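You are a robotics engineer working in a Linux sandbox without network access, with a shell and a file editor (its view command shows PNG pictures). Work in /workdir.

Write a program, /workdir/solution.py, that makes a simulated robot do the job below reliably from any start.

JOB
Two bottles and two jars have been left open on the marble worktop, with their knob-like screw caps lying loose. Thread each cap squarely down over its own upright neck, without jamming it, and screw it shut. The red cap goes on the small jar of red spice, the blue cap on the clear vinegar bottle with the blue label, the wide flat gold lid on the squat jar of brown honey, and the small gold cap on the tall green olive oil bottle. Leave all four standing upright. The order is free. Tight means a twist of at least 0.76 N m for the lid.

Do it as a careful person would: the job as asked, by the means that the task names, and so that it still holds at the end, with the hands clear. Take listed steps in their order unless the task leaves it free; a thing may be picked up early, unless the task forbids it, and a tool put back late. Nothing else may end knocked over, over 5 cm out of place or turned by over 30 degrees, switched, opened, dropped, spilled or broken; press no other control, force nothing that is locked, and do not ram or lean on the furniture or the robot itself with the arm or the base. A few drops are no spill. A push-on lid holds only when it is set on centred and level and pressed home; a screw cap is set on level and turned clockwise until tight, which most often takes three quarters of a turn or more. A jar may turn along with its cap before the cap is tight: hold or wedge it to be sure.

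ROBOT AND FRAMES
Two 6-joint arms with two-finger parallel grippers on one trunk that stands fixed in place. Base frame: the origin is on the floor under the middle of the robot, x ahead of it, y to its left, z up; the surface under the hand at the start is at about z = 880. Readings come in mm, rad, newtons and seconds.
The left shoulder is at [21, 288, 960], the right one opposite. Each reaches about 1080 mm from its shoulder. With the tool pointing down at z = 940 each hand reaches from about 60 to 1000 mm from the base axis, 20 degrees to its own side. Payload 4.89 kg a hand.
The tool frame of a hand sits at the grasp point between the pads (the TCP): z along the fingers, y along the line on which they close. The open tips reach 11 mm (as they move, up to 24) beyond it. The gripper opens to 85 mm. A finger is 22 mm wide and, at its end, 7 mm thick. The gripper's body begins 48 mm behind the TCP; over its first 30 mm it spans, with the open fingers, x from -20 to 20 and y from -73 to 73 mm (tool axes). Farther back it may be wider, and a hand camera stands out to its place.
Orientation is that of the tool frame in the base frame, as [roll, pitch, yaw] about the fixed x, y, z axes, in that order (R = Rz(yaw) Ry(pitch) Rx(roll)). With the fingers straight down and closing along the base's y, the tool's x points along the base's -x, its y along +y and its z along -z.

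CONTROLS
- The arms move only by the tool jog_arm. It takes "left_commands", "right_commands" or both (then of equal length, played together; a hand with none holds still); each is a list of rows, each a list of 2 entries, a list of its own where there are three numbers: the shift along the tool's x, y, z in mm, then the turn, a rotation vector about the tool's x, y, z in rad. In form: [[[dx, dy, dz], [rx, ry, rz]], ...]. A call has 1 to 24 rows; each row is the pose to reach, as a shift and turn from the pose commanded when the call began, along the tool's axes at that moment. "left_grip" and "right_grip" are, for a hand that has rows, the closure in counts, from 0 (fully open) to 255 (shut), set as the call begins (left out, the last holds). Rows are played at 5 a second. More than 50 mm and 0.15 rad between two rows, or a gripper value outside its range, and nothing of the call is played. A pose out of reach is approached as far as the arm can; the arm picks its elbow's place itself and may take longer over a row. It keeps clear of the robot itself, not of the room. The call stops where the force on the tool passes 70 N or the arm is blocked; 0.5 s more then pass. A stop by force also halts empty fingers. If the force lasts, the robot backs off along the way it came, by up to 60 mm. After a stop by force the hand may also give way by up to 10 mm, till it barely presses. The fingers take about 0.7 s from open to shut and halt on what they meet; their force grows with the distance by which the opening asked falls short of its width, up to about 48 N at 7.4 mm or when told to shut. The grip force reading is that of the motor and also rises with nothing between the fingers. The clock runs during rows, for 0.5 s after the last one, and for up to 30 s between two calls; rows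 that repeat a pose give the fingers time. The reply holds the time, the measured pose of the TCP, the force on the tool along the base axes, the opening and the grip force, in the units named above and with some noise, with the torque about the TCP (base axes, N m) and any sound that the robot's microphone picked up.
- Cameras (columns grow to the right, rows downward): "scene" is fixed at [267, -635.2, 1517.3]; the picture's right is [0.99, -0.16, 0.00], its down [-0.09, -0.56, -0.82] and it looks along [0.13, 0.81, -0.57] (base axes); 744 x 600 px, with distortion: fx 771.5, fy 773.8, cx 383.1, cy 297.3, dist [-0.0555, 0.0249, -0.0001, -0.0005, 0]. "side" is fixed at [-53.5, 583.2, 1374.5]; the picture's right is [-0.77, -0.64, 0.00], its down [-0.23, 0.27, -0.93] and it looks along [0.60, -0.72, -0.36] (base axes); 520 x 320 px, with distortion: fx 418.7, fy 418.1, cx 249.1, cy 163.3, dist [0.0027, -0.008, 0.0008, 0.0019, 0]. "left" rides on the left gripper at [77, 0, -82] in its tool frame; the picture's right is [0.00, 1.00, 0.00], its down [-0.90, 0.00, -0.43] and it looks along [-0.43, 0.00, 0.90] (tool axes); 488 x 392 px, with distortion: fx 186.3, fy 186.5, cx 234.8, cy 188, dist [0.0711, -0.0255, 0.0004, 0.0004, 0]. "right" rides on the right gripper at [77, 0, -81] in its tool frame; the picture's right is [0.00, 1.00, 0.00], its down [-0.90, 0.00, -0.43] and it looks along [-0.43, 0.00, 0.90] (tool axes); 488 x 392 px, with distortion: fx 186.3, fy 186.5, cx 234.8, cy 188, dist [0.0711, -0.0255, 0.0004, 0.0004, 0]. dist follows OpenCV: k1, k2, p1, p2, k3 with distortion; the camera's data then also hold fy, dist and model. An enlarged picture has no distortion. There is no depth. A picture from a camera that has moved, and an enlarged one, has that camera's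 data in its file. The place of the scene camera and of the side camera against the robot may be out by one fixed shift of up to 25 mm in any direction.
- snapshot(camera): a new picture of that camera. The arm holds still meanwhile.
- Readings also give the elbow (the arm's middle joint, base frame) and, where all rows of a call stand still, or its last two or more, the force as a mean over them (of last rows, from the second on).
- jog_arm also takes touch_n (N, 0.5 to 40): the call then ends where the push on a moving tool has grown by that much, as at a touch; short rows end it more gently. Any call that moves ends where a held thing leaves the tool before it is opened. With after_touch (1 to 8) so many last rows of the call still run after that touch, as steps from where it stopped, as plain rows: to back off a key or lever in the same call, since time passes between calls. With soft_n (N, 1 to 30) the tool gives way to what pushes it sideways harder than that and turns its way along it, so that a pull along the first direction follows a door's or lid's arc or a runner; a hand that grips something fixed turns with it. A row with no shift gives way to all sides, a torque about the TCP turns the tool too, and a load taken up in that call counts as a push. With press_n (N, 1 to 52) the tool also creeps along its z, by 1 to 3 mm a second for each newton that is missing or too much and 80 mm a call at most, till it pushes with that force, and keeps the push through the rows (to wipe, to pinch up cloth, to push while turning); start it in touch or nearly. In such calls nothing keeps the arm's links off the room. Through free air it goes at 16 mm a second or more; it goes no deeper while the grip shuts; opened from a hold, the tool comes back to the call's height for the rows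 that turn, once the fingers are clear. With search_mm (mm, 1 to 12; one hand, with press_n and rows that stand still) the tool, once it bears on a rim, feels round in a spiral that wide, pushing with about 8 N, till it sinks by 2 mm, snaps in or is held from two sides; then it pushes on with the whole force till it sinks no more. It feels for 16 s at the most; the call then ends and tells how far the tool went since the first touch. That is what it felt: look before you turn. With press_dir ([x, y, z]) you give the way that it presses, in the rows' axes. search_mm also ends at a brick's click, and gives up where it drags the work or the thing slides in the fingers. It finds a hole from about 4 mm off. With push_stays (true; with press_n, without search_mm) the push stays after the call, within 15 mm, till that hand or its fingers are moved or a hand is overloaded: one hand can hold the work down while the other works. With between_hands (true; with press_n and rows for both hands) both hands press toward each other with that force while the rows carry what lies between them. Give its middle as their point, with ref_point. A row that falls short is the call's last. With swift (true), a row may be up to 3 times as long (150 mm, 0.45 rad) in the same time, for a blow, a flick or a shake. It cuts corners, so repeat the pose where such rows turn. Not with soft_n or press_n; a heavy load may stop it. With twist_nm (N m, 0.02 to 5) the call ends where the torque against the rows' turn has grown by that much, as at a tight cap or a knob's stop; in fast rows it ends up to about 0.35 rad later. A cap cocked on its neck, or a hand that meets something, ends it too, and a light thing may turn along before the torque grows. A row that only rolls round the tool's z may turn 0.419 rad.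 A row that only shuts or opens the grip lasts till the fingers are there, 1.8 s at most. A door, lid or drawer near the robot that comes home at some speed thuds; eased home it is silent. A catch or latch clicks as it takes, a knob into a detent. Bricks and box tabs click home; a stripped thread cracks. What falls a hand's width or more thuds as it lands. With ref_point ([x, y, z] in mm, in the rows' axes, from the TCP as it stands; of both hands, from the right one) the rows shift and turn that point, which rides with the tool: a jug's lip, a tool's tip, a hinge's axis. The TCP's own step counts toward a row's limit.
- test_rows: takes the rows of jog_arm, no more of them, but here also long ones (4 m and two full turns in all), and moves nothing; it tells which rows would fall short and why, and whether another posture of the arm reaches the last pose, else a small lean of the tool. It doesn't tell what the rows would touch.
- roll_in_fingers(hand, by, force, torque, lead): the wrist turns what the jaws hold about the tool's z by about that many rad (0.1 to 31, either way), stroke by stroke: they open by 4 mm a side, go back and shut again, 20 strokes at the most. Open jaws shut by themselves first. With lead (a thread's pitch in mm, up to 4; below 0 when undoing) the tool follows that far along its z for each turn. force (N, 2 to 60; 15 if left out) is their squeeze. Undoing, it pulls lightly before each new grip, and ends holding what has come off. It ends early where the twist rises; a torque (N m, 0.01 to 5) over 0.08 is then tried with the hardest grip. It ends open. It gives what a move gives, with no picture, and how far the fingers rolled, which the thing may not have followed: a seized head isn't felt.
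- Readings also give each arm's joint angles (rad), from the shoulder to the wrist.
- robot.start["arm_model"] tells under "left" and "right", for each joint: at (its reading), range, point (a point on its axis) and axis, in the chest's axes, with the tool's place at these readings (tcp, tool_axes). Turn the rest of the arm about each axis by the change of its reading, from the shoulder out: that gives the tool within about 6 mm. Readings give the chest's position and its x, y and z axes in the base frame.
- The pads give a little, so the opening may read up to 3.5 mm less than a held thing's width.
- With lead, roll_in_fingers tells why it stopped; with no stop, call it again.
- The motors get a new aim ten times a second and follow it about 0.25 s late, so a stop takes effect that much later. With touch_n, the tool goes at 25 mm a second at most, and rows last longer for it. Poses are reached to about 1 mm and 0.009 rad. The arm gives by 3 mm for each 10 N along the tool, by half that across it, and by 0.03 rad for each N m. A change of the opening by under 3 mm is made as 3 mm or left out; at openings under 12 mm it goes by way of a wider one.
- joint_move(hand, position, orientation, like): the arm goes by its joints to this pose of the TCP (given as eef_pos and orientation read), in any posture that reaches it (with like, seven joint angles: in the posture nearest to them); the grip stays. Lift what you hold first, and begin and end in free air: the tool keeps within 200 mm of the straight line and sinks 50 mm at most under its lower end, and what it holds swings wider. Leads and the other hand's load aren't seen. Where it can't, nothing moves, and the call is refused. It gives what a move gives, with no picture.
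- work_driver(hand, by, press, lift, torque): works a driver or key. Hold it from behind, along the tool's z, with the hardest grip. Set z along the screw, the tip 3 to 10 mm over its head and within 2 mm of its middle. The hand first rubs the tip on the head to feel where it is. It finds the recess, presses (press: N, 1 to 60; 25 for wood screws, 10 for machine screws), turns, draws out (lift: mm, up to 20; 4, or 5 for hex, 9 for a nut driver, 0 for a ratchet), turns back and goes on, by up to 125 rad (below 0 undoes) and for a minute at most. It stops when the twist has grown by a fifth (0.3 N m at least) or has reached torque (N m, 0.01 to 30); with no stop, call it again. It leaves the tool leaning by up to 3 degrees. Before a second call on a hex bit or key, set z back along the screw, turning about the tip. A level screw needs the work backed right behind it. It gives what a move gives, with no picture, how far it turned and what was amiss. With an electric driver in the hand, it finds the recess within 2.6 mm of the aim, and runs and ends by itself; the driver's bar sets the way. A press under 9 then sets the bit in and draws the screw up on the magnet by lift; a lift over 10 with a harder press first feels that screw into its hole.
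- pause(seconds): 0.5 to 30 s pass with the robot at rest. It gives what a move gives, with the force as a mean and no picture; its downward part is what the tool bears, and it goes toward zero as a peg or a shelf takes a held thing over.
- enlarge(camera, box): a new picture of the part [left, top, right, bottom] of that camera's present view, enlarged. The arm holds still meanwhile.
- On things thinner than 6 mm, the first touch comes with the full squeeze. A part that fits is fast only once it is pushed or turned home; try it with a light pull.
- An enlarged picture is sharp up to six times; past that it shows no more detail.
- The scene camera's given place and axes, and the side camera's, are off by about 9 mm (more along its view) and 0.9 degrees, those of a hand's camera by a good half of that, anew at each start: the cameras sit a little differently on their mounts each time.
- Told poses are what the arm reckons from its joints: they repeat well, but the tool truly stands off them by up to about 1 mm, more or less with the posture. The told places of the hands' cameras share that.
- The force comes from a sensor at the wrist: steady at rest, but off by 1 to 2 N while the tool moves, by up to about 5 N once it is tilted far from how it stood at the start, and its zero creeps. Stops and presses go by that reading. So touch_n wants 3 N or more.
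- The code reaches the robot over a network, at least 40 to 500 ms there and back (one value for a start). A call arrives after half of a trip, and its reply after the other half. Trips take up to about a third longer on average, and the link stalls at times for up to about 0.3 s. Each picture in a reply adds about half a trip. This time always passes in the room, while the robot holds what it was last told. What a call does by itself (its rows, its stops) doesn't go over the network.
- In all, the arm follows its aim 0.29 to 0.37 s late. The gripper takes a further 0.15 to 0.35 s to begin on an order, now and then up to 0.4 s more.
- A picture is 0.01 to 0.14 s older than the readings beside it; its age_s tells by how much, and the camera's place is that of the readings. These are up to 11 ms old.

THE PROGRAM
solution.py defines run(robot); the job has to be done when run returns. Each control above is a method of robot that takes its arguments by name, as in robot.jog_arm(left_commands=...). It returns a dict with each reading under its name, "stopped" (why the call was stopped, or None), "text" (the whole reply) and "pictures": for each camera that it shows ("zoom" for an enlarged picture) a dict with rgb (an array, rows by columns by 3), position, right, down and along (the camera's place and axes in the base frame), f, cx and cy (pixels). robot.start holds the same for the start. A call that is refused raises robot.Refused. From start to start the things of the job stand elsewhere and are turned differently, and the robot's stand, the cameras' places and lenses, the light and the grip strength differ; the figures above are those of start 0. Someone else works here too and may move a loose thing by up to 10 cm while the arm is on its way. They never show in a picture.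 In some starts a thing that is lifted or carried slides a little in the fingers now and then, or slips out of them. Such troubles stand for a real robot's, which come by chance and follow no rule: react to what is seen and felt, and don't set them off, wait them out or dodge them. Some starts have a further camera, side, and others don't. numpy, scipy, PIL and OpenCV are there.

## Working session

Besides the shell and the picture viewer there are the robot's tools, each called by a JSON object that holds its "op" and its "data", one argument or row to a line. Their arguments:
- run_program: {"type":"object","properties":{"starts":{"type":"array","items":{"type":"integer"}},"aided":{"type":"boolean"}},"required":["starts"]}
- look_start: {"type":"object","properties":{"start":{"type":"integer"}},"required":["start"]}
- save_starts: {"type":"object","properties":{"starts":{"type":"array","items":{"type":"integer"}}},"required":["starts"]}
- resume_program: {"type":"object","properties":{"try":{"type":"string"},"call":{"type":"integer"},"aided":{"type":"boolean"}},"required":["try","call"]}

Start 0 reads:
clock: 0.0
left_eef_pos: [332.6, 199.2, 1349.8]
left_orientation: [-3.14, 0.002, 3.14]
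left_force: [0.0, 0.0, 0.0]
left_wrist_torque: [0.0, 0.0, 0.0]
left_finger_gap: 85.1
left_gripper_force: 0.2
left_joint angles: [0.288, -0.241, 0.0, 1.218, 0.979, 1.569, 0.286]
left_elbow: [-39.0, 442.0, 1373.0]
right_eef_pos: [357.4, -151.3, 1309.8]
right_orientation: [-3.14, -0.002, -3.141]
right_force: [0.0, 0.0, 0.0]
right_wrist_torque: [0.0, 0.0, 0.0]
right_finger_gap: 85.1
right_gripper_force: 0.0
right_joint angles: [0.394, -0.173, 0.0, 1.286, 1.112, 1.571, 0.393]
right_elbow: [-9.9, -442.0, 1378.9]
chest position: [-0.2, 0.1, 959.9]
chest axes: [[1.0, 0.0, 0.0], [0.0, 1.0, 0.0], [0.0, 0.0, 1.0]]
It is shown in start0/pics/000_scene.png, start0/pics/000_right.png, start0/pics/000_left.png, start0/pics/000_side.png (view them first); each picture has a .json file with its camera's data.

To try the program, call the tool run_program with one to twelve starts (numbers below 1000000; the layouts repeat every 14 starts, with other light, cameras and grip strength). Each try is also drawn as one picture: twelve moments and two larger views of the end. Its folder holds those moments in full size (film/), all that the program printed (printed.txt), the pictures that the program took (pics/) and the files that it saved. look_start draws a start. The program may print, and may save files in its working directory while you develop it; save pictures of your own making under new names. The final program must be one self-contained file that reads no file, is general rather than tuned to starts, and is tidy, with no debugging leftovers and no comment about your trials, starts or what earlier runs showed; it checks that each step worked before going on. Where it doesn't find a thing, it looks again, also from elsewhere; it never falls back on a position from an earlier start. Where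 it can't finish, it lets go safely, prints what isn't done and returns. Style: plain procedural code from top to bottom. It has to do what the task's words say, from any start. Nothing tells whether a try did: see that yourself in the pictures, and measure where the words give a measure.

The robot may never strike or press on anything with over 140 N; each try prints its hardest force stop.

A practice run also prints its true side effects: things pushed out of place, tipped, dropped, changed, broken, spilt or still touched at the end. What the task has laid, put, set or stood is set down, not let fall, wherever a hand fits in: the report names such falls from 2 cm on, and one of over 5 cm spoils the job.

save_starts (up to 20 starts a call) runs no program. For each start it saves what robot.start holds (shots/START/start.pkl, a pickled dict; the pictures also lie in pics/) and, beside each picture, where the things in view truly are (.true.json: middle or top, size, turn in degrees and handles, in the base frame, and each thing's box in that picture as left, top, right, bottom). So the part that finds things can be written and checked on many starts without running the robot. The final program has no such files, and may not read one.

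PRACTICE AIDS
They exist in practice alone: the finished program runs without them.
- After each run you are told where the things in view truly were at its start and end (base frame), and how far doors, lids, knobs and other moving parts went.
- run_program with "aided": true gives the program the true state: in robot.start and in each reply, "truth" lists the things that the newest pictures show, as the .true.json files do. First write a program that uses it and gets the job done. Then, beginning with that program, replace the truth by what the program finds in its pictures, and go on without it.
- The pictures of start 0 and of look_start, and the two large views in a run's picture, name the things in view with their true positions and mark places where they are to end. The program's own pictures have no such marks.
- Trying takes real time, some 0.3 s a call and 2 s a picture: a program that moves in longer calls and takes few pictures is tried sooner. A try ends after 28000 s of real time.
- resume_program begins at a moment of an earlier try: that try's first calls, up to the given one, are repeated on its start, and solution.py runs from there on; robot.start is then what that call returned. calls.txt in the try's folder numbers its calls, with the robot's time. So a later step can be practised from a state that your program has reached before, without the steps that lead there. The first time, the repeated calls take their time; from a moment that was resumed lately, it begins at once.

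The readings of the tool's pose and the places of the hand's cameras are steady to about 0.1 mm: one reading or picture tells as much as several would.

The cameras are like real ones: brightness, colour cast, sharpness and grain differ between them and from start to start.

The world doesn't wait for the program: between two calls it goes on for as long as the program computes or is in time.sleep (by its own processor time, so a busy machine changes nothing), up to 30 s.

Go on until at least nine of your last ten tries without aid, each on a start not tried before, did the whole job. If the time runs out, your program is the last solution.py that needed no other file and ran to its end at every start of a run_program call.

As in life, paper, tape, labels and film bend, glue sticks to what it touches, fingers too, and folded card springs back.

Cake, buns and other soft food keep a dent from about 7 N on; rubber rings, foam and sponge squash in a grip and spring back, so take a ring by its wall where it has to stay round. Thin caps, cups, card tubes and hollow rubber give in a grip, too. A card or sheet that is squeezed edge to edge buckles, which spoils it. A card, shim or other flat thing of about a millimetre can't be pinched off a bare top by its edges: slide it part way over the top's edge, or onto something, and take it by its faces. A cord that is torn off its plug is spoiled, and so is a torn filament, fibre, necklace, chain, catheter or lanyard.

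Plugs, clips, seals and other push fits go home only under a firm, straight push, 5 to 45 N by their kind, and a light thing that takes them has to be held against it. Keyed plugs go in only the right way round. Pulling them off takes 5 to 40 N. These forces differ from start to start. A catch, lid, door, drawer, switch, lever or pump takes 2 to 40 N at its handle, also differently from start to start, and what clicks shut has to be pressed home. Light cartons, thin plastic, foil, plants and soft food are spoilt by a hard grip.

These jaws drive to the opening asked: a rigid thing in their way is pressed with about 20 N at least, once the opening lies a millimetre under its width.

```bash
cd /workdir; ls -laR . | head -60; cat start0/pics/*.json; nproc; free -g; python3 -c "import cv2, scipy, numpy, sys; print(cv2.__version__, scipy.__version__, numpy.__version__, sys.version)"
```

```text
.:
total 16
drwxr-xr-x  4 agent agent 4096 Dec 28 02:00 .
drwxr-xr-x 22 root  root  4096 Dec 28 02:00 ..
drwxr-xr-x  2 agent agent 4096 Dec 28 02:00 pics
drwxr-xr-x  3 agent agent 4096 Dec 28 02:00 start0

./pics:
total 8
drwxr-xr-x 2 agent agent 4096 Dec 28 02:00 .
drwxr-xr-x 4 agent agent 4096 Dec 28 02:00 ..

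./start0:
total 12
drwxr-xr-x 3 agent agent 4096 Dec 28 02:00 .
drwxr-xr-x 4 agent agent 4096 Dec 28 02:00 ..
drwxr-xr-x 2 agent agent 4096 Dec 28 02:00 pics

./start0/pics:
total 1436
drwxr-xr-x 2 agent agent   4096 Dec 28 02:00 .
drwxr-xr-x 3 agent agent   4096 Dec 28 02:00 ..
-rw-r--r-- 1 agent agent    273 Jan  1  1970 000_left.json
-rw-r--r-- 1 agent agent 221446 Jan  1  1970 000_left.png
-rw-r--r-- 1 agent agent    272 Jan  1  1970 000_right.json
-rw-r--r-- 1 agent agent 241809 Jan  1  1970 000_right.png
-rw-r--r-- 1 agent agent    275 Jan  1  1970 000_scene.json
-rw-r--r-- 1 agent agent 684278 Jan  1  1970 000_scene.png
-rw-r--r-- 1 agent agent    274 Jan  1  1970 000_side.json
-rw-r--r-- 1 agent agent 286213 Jan  1  1970 000_side.png
{"position": [256.7, 199.5, 1430.4], "right": [0.0014, 1.0, -0.0002], "down": [0.9022, -0.0012, 0.4313], "along": [0.4313, -0.0008, -0.9022], "f": 186.3, "cx": 234.8, "cy": 188.0, "fy": 186.5, "dist": [0.0711, -0.0255, 0.0004, 0.0004, 0], "model": "radial", "age_s": 0.134}{"position": [281.1, -150.6, 1391.0], "right": [-0.0018, 1.0, 0.0004], "down": [0.9032, 0.0014, 0.4292], "along": [0.4292, 0.0011, -0.9032], "f": 186.3, "cx": 234.8, "cy": 188.0, "fy": 186.5, "dist": [0.0711, -0.0255, 0.0004, 0.0004, 0], "model": "radial", "age_s": 0.138}{"position": [267.0, -635.2, 1517.3], "right": [0.9874, -0.1584, 0.0], "down": [-0.0904, -0.5634, -0.8212], "along": [0.13, 0.8109, -0.5706], "f": 771.5, "cx": 383.1, "cy": 297.3, "fy": 773.8, "dist": [-0.0555, 0.0249, -0.0001, -0.0005, 0], "model": "radial", "age_s": 0.134}{"position": [-53.5, 583.2, 1374.5], "right": [-0.7691, -0.6392, 0.0], "down": [-0.2282, 0.2745, -0.9341], "along": [0.5971, -0.7184, -0.3569], "f": 418.7, "cx": 249.1, "cy": 163.3, "fy": 418.1, "dist": [0.0027, -0.008, 0.0008, 0.0019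, 0], "model": "radial", "age_s": 0.109}2
               total        used        free      shared  buff/cache   available
Mem:               3           0           3           0           0           3
Swap:              0           0           0
4.12.0 1.16.1 2.3.5 3.13.15 (main, Aug  5 2026, 12:25:43) [GCC 15.3.0]
```

View /workdir/start0/pics/000_scene.png

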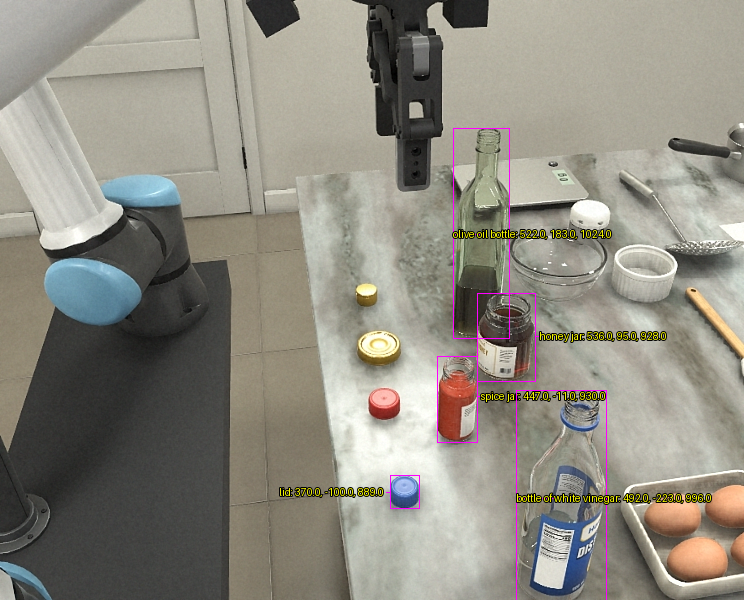

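View /workdir/start0/pics/000_right.png

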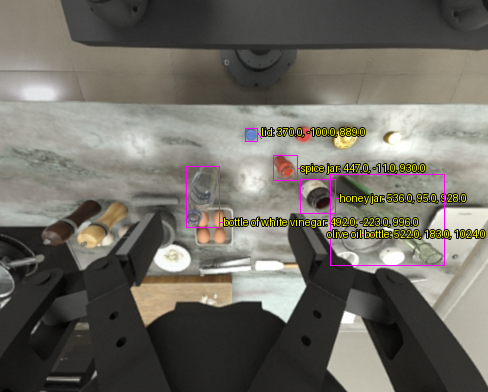

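View /workdir/start0/pics/000_left.png

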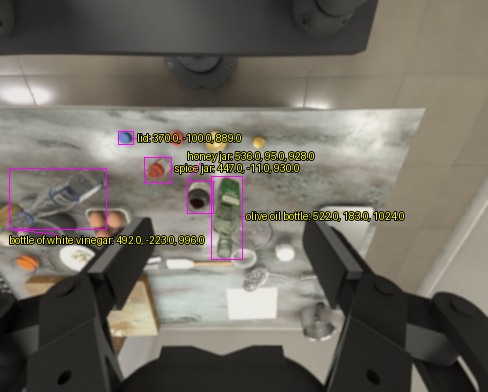

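View /workdir/start0/pics/000_side.png

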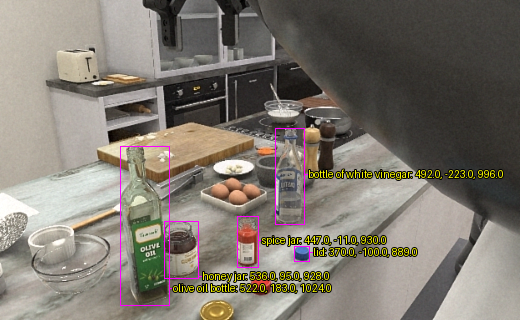

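{"op": "save_starts", "data": {
  "starts": [0,1,2,3,4,5,6,7,8,9,10,11,12,13,14,15,16,17,18,19]
}}

```text
shots/0: start.pkl, pics/000_scene.true.json, pics/000_right.true.json, pics/000_left.true.json, pics/000_side.true.json
shots/1: start.pkl, pics/000_scene.true.json, pics/000_right.true.json, pics/000_left.true.json, pics/000_side.true.json
start 2: the simulator could not run this start; take another
shots/3: start.pkl, pics/000_scene.true.json, pics/000_right.true.json, pics/000_left.true.json, pics/000_side.true.json
shots/4: start.pkl, pics/000_scene.true.json, pics/000_right.true.json, pics/000_left.true.json, pics/000_side.true.json
shots/5: start.pkl, pics/000_scene.true.json, pics/000_right.true.json, pics/000_left.true.json, pics/000_side.true.json
shots/6: start.pkl, pics/000_scene.true.json, pics/000_right.true.json, pics/000_left.true.json, pics/000_side.true.json
shots/7: start.pkl, pics/000_scene.true.json, pics/000_right.true.json, pics/000_left.true.json, pics/000_side.true.json
shots/8: start.pkl, pics/000_scene.true.json, pics/000_right.true.json, pics/000_left.true.json, pics/000_side.true.json
shots/9: start.pkl, pics/000_scene.true.json, pics/000_right.true.json, pics/000_left.true.json, pics/000_side.true.json
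shots/10: start.pkl, pics/000_scene.true.json, pics/000_right.true.json, pics/000_left.true.json, pics/000_side.true.json
shots/11: start.pkl, pics/000_scene.true.json, pics/000_right.true.json, pics/000_left.true.json, pics/000_side.true.json
shots/12: start.pkl, pics/000_scene.true.json, pics/000_right.true.json, pics/000_left.true.json, pics/000_side.true.json
shots/13: start.pkl, pics/000_scene.true.json, pics/000_right.true.json, pics/000_left.true.json, pics/000_side.true.json
shots/14: start.pkl, pics/000_scene.true.json, pics/000_right.true.json, pics/000_left.true.json, pics/000_side.true.json
shots/15: start.pkl, pics/000_scene.true.json, pics/000_right.true.json, pics/000_left.true.json, pics/000_side.true.json
start 16: the simulator could not run this start; take another
shots/17: start.pkl, pics/000_scene.true.json, pics/000_right.true.json, pics/000_left.true.json, pics/000_side.true.json
shots/18: start.pkl, pics/000_scene.true.json, pics/000_right.true.json, pics/000_left.true.json, pics/000_side.true.json
shots/19: start.pkl, pics/000_scene.true.json, pics/000_right.true.json, pics/000_left.true.json, pics/000_side.true.json
```

```bash
cd /workdir; ls shots/0 shots/0/pics; cat shots/0/pics/000_scene.true.json; echo; cat shots/0/pics/000_right.true.json; echo; python3 -c "
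import pickle
s=pickle.load(open('shots/0/start.pkl','rb'))
for k,v in s.items():
    if k=='pictures':
        for c,p in v.items(): print(c,{a:(b if a!='rgb' else b.shape) for a,b in p.items()})
    else: print(k,repr(v))
"
```

```text
shots/0:
pics
start.pkl

shots/0/pics:
000_left.json
000_left.png
000_left.true.json
000_right.json
000_right.png
000_right.true.json
000_scene.json
000_scene.png
000_scene.true.json
000_side.json
000_side.png
000_side.true.json
{"time_s": 0.0, "things": [{"name": "spice jar", "centre": [447.0, -11.0, 930.0], "size": [43.0, 43.0, 100.0], "yaw": 130.0, "tilt": 0, "foot_top_z": [880.0, 980.0], "box": [437, 356, 477, 442]}, {"name": "honey jar", "centre": [536.0, 95.0, 928.0], "size": [70.0, 70.0, 96.0], "yaw": -90.0, "tilt": 0, "foot_top_z": [880.0, 976.0], "box": [477, 293, 535, 381]}, {"name": "bottle of white vinegar", "centre": [492.0, -223.0, 996.0], "size": [66.0, 66.0, 233.0], "yaw": 58.0, "tilt": 0, "foot_top_z": [880.0, 1113.0], "box": [516, 390, 606, 606]}, {"name": "olive oil bottle", "centre": [522.0, 183.0, 1024.0], "size": [62.0, 62.0, 288.0], "yaw": -110.0, "tilt": 0, "foot_top_z": [880.0, 1168.0], "box": [453, 128, 509, 338]}, {"name": "lid", "centre": [370.0, -100.0, 889.0], "size": [32.0, 32.0, 18.0], "yaw": 90.0, "tilt": 0, "foot_top_z": [880.0, 898.0], "box": [390, 475, 419, 508]}]}
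{"time_s": 0.0, "things": [{"name": "spice jar", "centre": [447.0, -11.0, 930.0], "size": [43.0, 43.0, 100.0], "yaw": 130.0, "tilt": 0, "foot_top_z": [880.0, 980.0], "box": [273, 155, 297, 180]}, {"name": "honey jar", "centre": [536.0, 95.0, 928.0], "size": [70.0, 70.0, 96.0], "yaw": -90.0, "tilt": 0, "foot_top_z": [880.0, 976.0], "box": [300, 179, 335, 213]}, {"name": "bottle of white vinegar", "centre": [492.0, -223.0, 996.0], "size": [66.0, 66.0, 233.0], "yaw": 58.0, "tilt": 0, "foot_top_z": [880.0, 1113.0], "box": [186, 166, 219, 227]}, {"name": "olive oil bottle", "centre": [522.0, 183.0, 1024.0], "size": [62.0, 62.0, 288.0], "yaw": -110.0, "tilt": 0, "foot_top_z": [880.0, 1168.0], "box": [330, 174, 444, 265]}, {"name": "lid", "centre": [370.0, -100.0, 889.0], "size": [32.0, 32.0, 18.0], "yaw": 90.0, "tilt": 0, "foot_top_z": [880.0, 898.0], "box": [245, 128, 257, 141]}]}
stopped None
text 'clock: 0.0\nleft_eef_pos: [332.6, 199.2, 1349.8]\nleft_orientation: [-3.14, 0.002, 3.14]\nleft_force: [0.0, 0.0, 0.0]\nleft_wrist_torque: [0.0, 0.0, 0.0]\nleft_finger_gap: 85.1\nleft_gripper_force: 0.2\nleft_joint angles: [0.288, -0.241, 0.0, 1.218, 0.979, 1.569, 0.286]\nleft_elbow: [-39.0, 442.0, 1373.0]\nright_eef_pos: [357.4, -151.3, 1309.8]\nright_orientation: [-3.14, -0.002, -3.141]\nright_force: [0.0, 0.0, 0.0]\nright_wrist_torque: [0.0, 0.0, 0.0]\nright_finger_gap: 85.1\nright_gripper_force: 0.0\nright_joint angles: [0.394, -0.173, 0.0, 1.286, 1.112, 1.571, 0.393]\nright_elbow: [-9.9, -442.0, 1378.9]\nchest position: [-0.2, 0.1, 959.9]\nchest axes: [[1.0, 0.0, 0.0], [0.0, 1.0, 0.0], [0.0, 0.0, 1.0]]'
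clock 0.0
left_eef_pos [332.6, 199.2, 1349.8]
left_orientation [-3.14, 0.002, 3.14]
left_force [0.0, 0.0, 0.0]
left_wrist_torque [0.0, 0.0, 0.0]
left_finger_gap 85.1
left_gripper_force 0.2
left_joint angles [0.288, -0.241, 0.0, 1.218, 0.979, 1.569, 0.286]
left_elbow [-39.0, 442.0, 1373.0]
right_eef_pos [357.4, -151.3, 1309.8]
right_orientation [-3.14, -0.002, -3.141]
right_force [0.0, 0.0, 0.0]
right_wrist_torque [0.0, 0.0, 0.0]
right_finger_gap 85.1
right_gripper_force 0.0
right_joint angles [0.394, -0.173, 0.0, 1.286, 1.112, 1.571, 0.393]
right_elbow [-9.9, -442.0, 1378.9]
chest position [-0.2, 0.1, 959.9]
chest axes [[1.0, 0.0, 0.0], [0.0, 1.0, 0.0], [0.0, 0.0, 1.0]]
scene {'position': array([ 267. , -635.2, 1517.3]), 'right': array([ 0.9874, -0.1584,  0.    ]), 'down': array([-0.0904, -0.5634, -0.8212]), 'along': array([ 0.13  ,  0.8109, -0.5706]), 'f': 771.5, 'cx': 383.1, 'cy': 297.3, 'fy': 773.8, 'dist': array([-0.0555,  0.0249, -0.0001, -0.0005,  0.    ]), 'model': 'radial', 'age_s': 0.134, 'rgb': (600, 744, 3)}
right {'position': array([ 281.1, -150.6, 1391. ]), 'right': array([-1.8e-03,  1.0e+00,  4.0e-04]), 'down': array([0.9032, 0.0014, 0.4292]), 'along': array([ 0.4292,  0.0011, -0.9032]), 'f': 186.3, 'cx': 234.8, 'cy': 188.0, 'fy': 186.5, 'dist': array([ 0.0711, -0.0255,  0.0004,  0.0004,  0.    ]), 'model': 'radial', 'age_s': 0.138, 'rgb': (392, 488, 3)}
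left {'position': array([ 256.7,  199.5, 1430.4]), 'right': array([ 1.4e-03,  1.0e+00, -2.0e-04]), 'down': array([ 0.9022, -0.0012,  0.4313]), 'along': array([ 4.313e-01, -8.000e-04, -9.022e-01]), 'f': 186.3, 'cx': 234.8, 'cy': 188.0, 'fy': 186.5, 'dist': array([ 0.0711, -0.0255,  0.0004,  0.0004,  0.    ]), 'model': 'radial', 'age_s': 0.134, 'rgb': (392, 488, 3)}
side {'position': array([ -53.5,  583.2, 1374.5]), 'right': array([-0.7691, -0.6392,  0.    ]), 'down': array([-0.2282,  0.2745, -0.9341]), 'along': array([ 0.5971, -0.7184, -0.3569]), 'f': 418.7, 'cx': 249.1, 'cy': 163.3, 'fy': 418.1, 'dist': array([ 0.0027, -0.008 ,  0.0008,  0.0019,  0.    ]), 'model': 'radial', 'age_s': 0.109, 'rgb': (320, 520, 3)}
arm_model {'left': {'at': [0.2885, -0.24086, 0.0, 1.21876, 0.97965, 1.56992, 0.28623], 'range': [[-2.96706, 2.96706], [-1.65806, 1.95477], [0.0, 0.0], [0.03491, 2.86234], [-1.15192, 4.76475], [-2.96706, 2.96706], [-3.05433, 3.05433]], 'point': [[60.0, 420.0, 0.0], [20.7, 287.7, 0.0], [20.7, 287.7, 0.0], [-39.2, 442.1, 412.7], [272.5, 349.6, 631.8], [236.4, 227.9, 631.8], [332.4, 199.3, 531.9]], 'axis': [[0.0, 0.0, -1.0], [0.2845, 0.9587, 0.0], [0.0, 0.0, 0.0], [0.2845, 0.9587, 0.0], [-0.2845, -0.9587, 0.0], [0.9587, -0.2845, 0.0018], [-0.0014, 0.0014, 1.0]], 'slides': [False, False, False, False, False, False, False], 'tcp': [332.6, 199.1, 389.9], 'tool_axes': [[-1.0, 0.0023, -0.0014], [0.0023, 1.0, -0.0014], [0.0014, -0.0014, -1.0]]}, 'right': {'at': [0.39392, -0.17331, 0.0, 1.28596, 1.11125, 1.57132, 0.39322], 'range': [[-2.96706, 2.96706], [-1.65806, 1.95477], [0.0, 0.0], [0.03491, 2.86234], [-1.15192, 4.76475], [-2.96706, 2.96706], [-3.05433, 3.05433]], 'point': [[60.0, -420.0, 0.0], [7.0, -292.6, 0.0], [7.0, -292.6, 0.0], [-10.4, -441.7, 418.6], [314.3, -306.7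, 592.0], [265.5, -189.5, 592.0], [357.8, -151.2, 491.9]], 'axis': [[0.0, 0.0, 1.0], [-0.3838, 0.9234, 0.0], [0.0, 0.0, 0.0], [-0.3838, 0.9234, 0.0], [0.3838, -0.9234, 0.0], [-0.9234, -0.3838, 0.0013], [-0.001, -0.001, -1.0]], 'slides': [False, False, False, False, False, False, False], 'tcp': [357.6, -151.3, 349.9], 'tool_axes': [[-1.0, -0.0007, 0.001], [-0.0007, 1.0, -0.001], [-0.001, -0.001, -1.0]]}}
```

```bash
cd /workdir; python3 -c "
import pickle,json,glob,os
import numpy as np, cv2
ims=[]
for n in range(20):
    if not os.path.exists(f'shots/{n}/start.pkl'): continue
    s=pickle.load(open(f'shots/{n}/start.pkl','rb'))
    th={}
    for f in glob.glob(f'shots/{n}/pics/*.true.json'):
        for t in json.load(open(f))['things']: th[t['name']]=t
    print(n, s['left_eef_pos'], s['right_eef_pos'], s['chest position'], list(s['pictures']), s['pictures']['scene']['position'], s['pictures']['scene']['rgb'].shape, s['pictures']['left']['rgb'].shape, s['pictures']['left']['f'])
    for k in sorted(th): print('    ',k, th[k]['centre'], th[k]['size'], th[k]['yaw'], th[k]['foot_top_z'])
    im=s['pictures']['scene']['rgb'][:,:,::-1].copy()
    im=cv2.resize(im,(620,500)); cv2.putText(im,str(n),(10,30),0,1,(0,0,255),2)
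    ims.append(im)
for k in range(3):
    g=ims[6*k:6*k+6]
    cv2.imwrite(f'pics/my_sheet{k}.png',np.vstack([np.hstack(g[:3]),np.hstack(g[3:])]))
"
```

```text
0 [332.6, 199.2, 1349.8] [357.4, -151.3, 1309.8] [-0.2, 0.1, 959.9] ['scene', 'right', 'left', 'side'] [ 267.  -635.2 1517.3] (600, 744, 3) (392, 488, 3) 186.3
     bottle of white vinegar [492.0, -223.0, 996.0] [66.0, 66.0, 233.0] 58.0 [880.0, 1113.0]
     honey jar [536.0, 95.0, 928.0] [70.0, 70.0, 96.0] -90.0 [880.0, 976.0]
     lid [370.0, -100.0, 889.0] [32.0, 32.0, 18.0] 90.0 [880.0, 898.0]
     olive oil bottle [522.0, 183.0, 1024.0] [62.0, 62.0, 288.0] -110.0 [880.0, 1168.0]
     spice jar [447.0, -11.0, 930.0] [43.0, 43.0, 100.0] 130.0 [880.0, 980.0]
1 [368.3, 122.7, 1279.0] [336.7, -193.2, 1314.7] [-0.1, 0.0, 960.1] ['scene', 'right', 'left', 'side'] [ 668.9 -624.9 1609.5] (600, 744, 3) (392, 488, 3) 186.3
     bottle of white vinegar [521.0, -358.0, 996.0] [66.0, 66.0, 233.0] -21.0 [880.0, 1113.0]
     honey jar [511.0, -24.0, 928.0] [70.0, 70.0, 96.0] 99.0 [880.0, 976.0]
     lid [370.0, -60.0, 889.0] [39.0, 39.0, 18.0] 90.0 [880.0, 898.0]
     olive oil bottle [529.0, 199.0, 1024.0] [62.0, 62.0, 288.0] -112.0 [880.0, 1168.0]
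     spice jar [459.0, -149.0, 930.0] [43.0, 43.0, 100.0] 146.0 [880.0, 980.0]
3 [378.2, 86.4, 1279.9] [344.3, -179.2, 1320.3] [0.0, -0.1, 960.0] ['scene', 'right', 'left', 'side'] [ 133.8 -760.  1506.4] (600, 744, 3) (392, 488, 3) 186.3
     bottle of white vinegar [448.0, -413.0, 996.0] [66.0, 66.0, 233.0] -90.0 [880.0, 1113.0]
     honey jar [513.0, 16.0, 928.0] [70.0, 70.0, 96.0] 170.0 [880.0, 976.0]
     lid [370.0, -200.0, 889.0] [32.0, 32.0, 18.0] 90.0 [880.0, 898.0]
     olive oil bottle [526.0, 219.0, 1024.0] [62.0, 62.0, 288.0] 105.0 [880.0, 1168.0]
     spice jar [499.0, -87.0, 930.0] [43.0, 43.0, 100.0] 11.0 [880.0, 980.0]
4 [355.7, 155.4, 1313.8] [351.8, -164.6, 1346.7] [0.1, -0.1, 959.8] ['scene', 'right', 'left', 'side'] [ 734.7  657.5 1871.2] (600, 744, 3) (392, 488, 3) 186.3
     bottle of white vinegar [449.0, -247.0, 996.0] [66.0, 66.0, 233.0] 113.0 [880.0, 1113.0]
     honey jar [474.0, 6.0, 928.0] [70.0, 70.0, 96.0] -170.0 [880.0, 976.0]
     lid [380.0, 100.0, 887.0] [60.0, 59.0, 14.0] 90.0 [880.0, 894.0]
     olive oil bottle [494.0, 206.0, 1024.0] [62.0, 62.0, 288.0] 177.0 [880.0, 1168.0]
     spice jar [442.0, -123.0, 930.0] [43.0, 43.0, 100.0] 28.0 [880.0, 980.0]
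5 [343.6, 181.8, 1352.1] [356.9, -154.9, 1279.4] [-0.1, -0.0, 960.1] ['scene', 'right', 'left', 'side'] [ 661.9 -562.1 1588.5] (600, 744, 3) (392, 488, 3) 186.3
     bottle of white vinegar [442.0, -307.0, 996.0] [66.0, 66.0, 233.0] 134.0 [880.0, 1113.0]
     egg [580.0, -241.0, 904.0] [43.0, 43.0, 57.0] 77.0 [873.0, 934.0]
     honey jar [425.0, 116.0, 928.0] [70.0, 70.0, 96.0] -168.0 [880.0, 976.0]
     lid [320.0, -10.0, 889.0] [39.0, 39.0, 18.0] 90.0 [880.0, 898.0]
     olive oil bottle [494.0, 224.0, 1024.0] [62.0, 62.0, 288.0] 94.0 [880.0, 1168.0]
     spice jar [438.0, -89.0, 930.0] [43.0, 43.0, 100.0] -4.0 [880.0, 980.0]
6 [382.5, 64.7, 1279.1] [344.7, -179.0, 1348.9] [-0.0, -0.0, 960.1] ['scene', 'right', 'left', 'side'] [ 857.8  340.  1526.9] (600, 744, 3) (392, 488, 3) 186.3
     bottle of white vinegar [411.0, -436.0, 996.0] [66.0, 66.0, 233.0] 111.0 [880.0, 1113.0]
     glass scraps bowl [610.0, 155.0, 913.0] [140.0, 140.0, 65.0] 90.0 [880.0, 945.0]
     honey jar [496.0, 22.0, 928.0] [70.0, 70.0, 96.0] -7.0 [880.0, 976.0]
     lid [320.0, -60.0, 889.0] [39.0, 39.0, 18.0] 90.0 [880.0, 898.0]
     olive oil bottle [441.0, 154.0, 1024.0] [62.0, 62.0, 288.0] 99.0 [880.0, 1168.0]
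     spice jar [425.0, -143.0, 930.0] [43.0, 43.0, 100.0] 20.0 [880.0, 980.0]
7 [335.8, 194.4, 1298.4] [368.7, -121.0, 1326.0] [0.1, 0.0, 960.1] ['scene', 'right', 'left', 'side'] [1.6500e+01 1.3000e+00 1.4747e+03] (600, 744, 3) (392, 488, 3) 186.3
     bottle of white vinegar [478.0, -279.0, 996.0] [66.0, 66.0, 233.0] -65.0 [880.0, 1113.0]
     honey jar [512.0, 136.0, 928.0] [70.0, 70.0, 96.0] 77.0 [880.0, 976.0]
     lid [370.0, 40.0, 889.0] [39.0, 39.0, 18.0] 90.0 [880.0, 898.0]
     olive oil bottle [509.0, 303.0, 1024.0] [62.0, 62.0, 288.0] 57.0 [880.0, 1168.0]
     spice jar [420.0, -23.0, 930.0] [43.0, 43.0, 100.0] -122.0 [880.0, 980.0]
8 [386.4, 31.2, 1278.7] [329.7, -204.8, 1308.4] [0.0, 0.1, 959.9] ['scene', 'right', 'left', 'side'] [ 725.3 -678.  1501.2] (600, 744, 3) (392, 488, 3) 186.3
     bottle of white vinegar [416.0, -394.0, 996.0] [66.0, 66.0, 233.0] 152.0 [880.0, 1113.0]
     glass scraps bowl [610.0, 155.0, 913.0] [140.0, 140.0, 65.0] 90.0 [880.0, 945.0]
     honey jar [437.0, -57.0, 928.0] [70.0, 70.0, 96.0] 104.0 [880.0, 976.0]
     lid [320.0, -200.0, 889.0] [32.0, 32.0, 18.0] 90.0 [880.0, 898.0]
     olive oil bottle [481.0, 121.0, 1024.0] [62.0, 62.0, 288.0] 143.0 [880.0, 1168.0]
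     spice jar [417.0, -205.0, 930.0] [43.0, 43.0, 100.0] -116.0 [880.0, 980.0]
9 [357.1, 151.1, 1342.6] [376.1, -95.1, 1278.9] [0.1, 0.1, 959.9] ['scene', 'right', 'left', 'side'] [ 351.  -914.6 1856.7] (600, 744, 3) (392, 488, 3) 186.3
     bottle of white vinegar [471.0, -332.0, 996.0] [66.0, 66.0, 233.0] -178.0 [880.0, 1113.0]
     honey jar [504.0, 150.0, 928.0] [70.0, 70.0, 96.0] 84.0 [880.0, 976.0]
     lid [380.0, 100.0, 887.0] [60.0, 59.0, 14.0] 90.0 [880.0, 894.0]
     olive oil bottle [470.0, 273.0, 1024.0] [62.0, 62.0, 288.0] 108.0 [880.0, 1168.0]
     spice jar [437.0, -4.0, 930.0] [43.0, 43.0, 100.0] -49.0 [880.0, 980.0]
10 [351.7, 163.7, 1279.4] [359.6, -146.1, 1278.2] [-0.2, -0.0, 960.1] ['scene', 'right', 'left', 'side'] [1.0000e+00 3.9830e+02 1.6279e+03] (600, 744, 3) (392, 488, 3) 186.3
     bottle of white vinegar [404.0, -204.0, 996.0] [66.0, 66.0, 233.0] 110.0 [880.0, 1113.0]
     egg [580.0, -241.0, 904.0] [43.0, 43.0, 57.0] 77.0 [873.0, 934.0]
     honey jar [469.0, 72.0, 928.0] [70.0, 70.0, 96.0] 107.0 [880.0, 976.0]
     lid [320.0, -10.0, 889.0] [39.0, 39.0, 18.0] 90.0 [880.0, 898.0]
     olive oil bottle [457.0, 187.0, 1024.0] [62.0, 62.0, 288.0] -175.0 [880.0, 1168.0]
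     spice jar [375.0, -76.0, 930.0] [43.0, 43.0, 100.0] 164.0 [880.0, 980.0]
11 [380.5, 75.1, 1279.3] [324.5, -213.1, 1355.6] [0.1, 0.1, 960.0] ['scene', 'right', 'left', 'side'] [ 205.4 -738.5 1566.1] (600, 744, 3) (392, 488, 3) 186.3
     bottle of white vinegar [326.0, -394.0, 996.0] [66.0, 66.0, 233.0] 157.0 [880.0, 1113.0]
     glass scraps bowl [610.0, 155.0, 913.0] [140.0, 140.0, 65.0] 90.0 [880.0, 945.0]
     honey jar [442.0, 59.0, 928.0] [70.0, 70.0, 96.0] -61.0 [880.0, 976.0]
     lid [320.0, -60.0, 889.0] [39.0, 39.0, 18.0] 90.0 [880.0, 898.0]
     olive oil bottle [422.0, 203.0, 1024.0] [62.0, 62.0, 288.0] 161.0 [880.0, 1168.0]
     spice jar [316.0, -121.0, 930.0] [43.0, 43.0, 100.0] -16.0 [880.0, 980.0]
12 [341.4, 183.2, 1304.7] [378.8, -84.6, 1279.0] [0.1, 0.1, 960.1] ['scene', 'right', 'left', 'side'] [-109.8  356.3 1668.4] (600, 744, 3) (392, 488, 3) 186.3
     bottle of white vinegar [500.0, -59.0, 996.0] [66.0, 66.0, 233.0] -126.0 [880.0, 1113.0]
     honey jar [479.0, 134.0, 928.0] [70.0, 70.0, 96.0] -102.0 [880.0, 976.0]
     lid [330.0, 100.0, 887.0] [60.0, 59.0, 14.0] 90.0 [880.0, 894.0]
     olive oil bottle [434.0, 267.0, 1024.0] [62.0, 62.0, 288.0] 168.0 [880.0, 1168.0]
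     spice jar [397.0, -49.0, 930.0] [43.0, 43.0, 100.0] -150.0 [880.0, 980.0]
13 [358.5, 148.3, 1278.7] [349.5, -169.6, 1311.5] [-0.0, -0.1, 960.1] ['scene', 'right', 'left', 'side'] [ 471.7 -530.4 1662.9] (600, 744, 3) (392, 488, 3) 186.3
     bottle of white vinegar [422.0, -285.0, 996.0] [66.0, 66.0, 233.0] -104.0 [880.0, 1113.0]
     glass scraps bowl [610.0, 205.0, 913.0] [140.0, 140.0, 65.0] 90.0 [880.0, 945.0]
     honey jar [446.0, -30.0, 928.0] [70.0, 70.0, 96.0] 62.0 [880.0, 976.0]
     lid [320.0, -150.0, 889.0] [32.0, 32.0, 18.0] 90.0 [880.0, 898.0]
     olive oil bottle [444.0, 114.0, 1024.0] [62.0, 62.0, 288.0] -81.0 [880.0, 1168.0]
     spice jar [305.0, -86.0, 930.0] [43.0, 43.0, 100.0] -77.0 [880.0, 980.0]
14 [353.5, 160.0, 1279.3] [374.5, -101.5, 1279.1] [-0.1, 0.0, 959.9] ['scene', 'right', 'left', 'side'] [ 652.8 -452.7 1611.4] (600, 744, 3) (392, 488, 3) 186.3
     bottle of white vinegar [492.0, -223.0, 996.0] [66.0, 66.0, 233.0] 58.0 [880.0, 1113.0]
     honey jar [536.0, 95.0, 928.0] [70.0, 70.0, 96.0] -90.0 [880.0, 976.0]
     lid [370.0, 40.0, 889.0] [39.0, 39.0, 18.0] 90.0 [880.0, 898.0]
     olive oil bottle [522.0, 183.0, 1024.0] [62.0, 62.0, 288.0] -110.0 [880.0, 1168.0]
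     spice jar [447.0, -11.0, 930.0] [43.0, 43.0, 100.0] 130.0 [880.0, 980.0]
15 [365.5, 129.7, 1278.5] [421.7, -216.4, 1278.5] [0.1, 0.1, 959.9] ['scene', 'right', 'left', 'side'] [ 296.2  834.4 1797.2] (600, 744, 3) (392, 488, 3) 186.3
     bottle of white vinegar [521.0, -358.0, 996.0] [66.0, 66.0, 233.0] -21.0 [880.0, 1113.0]
     egg [629.0, -346.0, 904.0] [43.0, 43.0, 57.0] 77.0 [873.0, 934.0]
     honey jar [511.0, -24.0, 928.0] [70.0, 70.0, 96.0] 99.0 [880.0, 976.0]
     lid [370.0, -60.0, 889.0] [39.0, 39.0, 18.0] 90.0 [880.0, 898.0]
     olive oil bottle [529.0, 199.0, 1024.0] [62.0, 62.0, 288.0] -112.0 [880.0, 1168.0]
     spice jar [459.0, -149.0, 930.0] [43.0, 43.0, 100.0] 146.0 [880.0, 980.0]
17 [378.7, 84.7, 1305.5] [330.3, -203.6, 1304.9] [0.1, -0.1, 960.2] ['scene', 'right', 'left', 'side'] [ 766.2  408.4 1565.4] (600, 744, 3) (392, 488, 3) 186.3
     bottle of white vinegar [448.0, -413.0, 996.0] [66.0, 66.0, 233.0] -90.0 [880.0, 1113.0]
     honey jar [513.0, 16.0, 928.0] [70.0, 70.0, 96.0] 170.0 [880.0, 976.0]
     lid [370.0, -60.0, 889.0] [39.0, 39.0, 18.0] 90.0 [880.0, 898.0]
     olive oil bottle [526.0, 219.0, 1024.0] [62.0, 62.0, 288.0] 105.0 [880.0, 1168.0]
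     spice jar [499.0, -87.0, 930.0] [43.0, 43.0, 100.0] 11.0 [880.0, 980.0]
18 [361.2, 141.5, 1301.2] [360.5, -144.2, 1321.5] [-0.1, -0.1, 959.7] ['scene', 'right', 'left', 'side'] [ 958.   378.7 1905.5] (600, 744, 3) (392, 488, 3) 186.3
     bottle of white vinegar [449.0, -247.0, 996.0] [66.0, 66.0, 233.0] 113.0 [880.0, 1113.0]
     honey jar [474.0, 6.0, 928.0] [70.0, 70.0, 96.0] -170.0 [880.0, 976.0]
     lid [370.0, -10.0, 889.0] [39.0, 39.0, 18.0] 90.0 [880.0, 898.0]
     olive oil bottle [494.0, 206.0, 1024.0] [62.0, 62.0, 288.0] 177.0 [880.0, 1168.0]
     spice jar [442.0, -123.0, 930.0] [43.0, 43.0, 100.0] 28.0 [880.0, 980.0]
19 [424.4, 212.2, 1279.5] [352.0, -162.4, 1279.2] [0.0, -0.1, 960.2] ['scene', 'right', 'left', 'side'] [ 877.2  -18.8 1613.6] (600, 744, 3) (392, 488, 3) 186.3
     bottle of white vinegar [442.0, -307.0, 996.0] [66.0, 66.0, 233.0] 134.0 [880.0, 1113.0]
     egg [580.0, -241.0, 904.0] [43.0, 43.0, 57.0] 77.0 [873.0, 934.0]
     glass scraps bowl [610.0, 205.0, 913.0] [140.0, 140.0, 65.0] 90.0 [880.0, 945.0]
     honey jar [425.0, 116.0, 928.0] [70.0, 70.0, 96.0] -168.0 [880.0, 976.0]
     lid [320.0, -10.0, 889.0] [39.0, 39.0, 18.0] 90.0 [880.0, 898.0]
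     olive oil bottle [494.0, 224.0, 1024.0] [62.0, 62.0, 288.0] 94.0 [880.0, 1168.0]
     spice jar [438.0, -89.0, 930.0] [43.0, 43.0, 100.0] -4.0 [880.0, 980.0]
```

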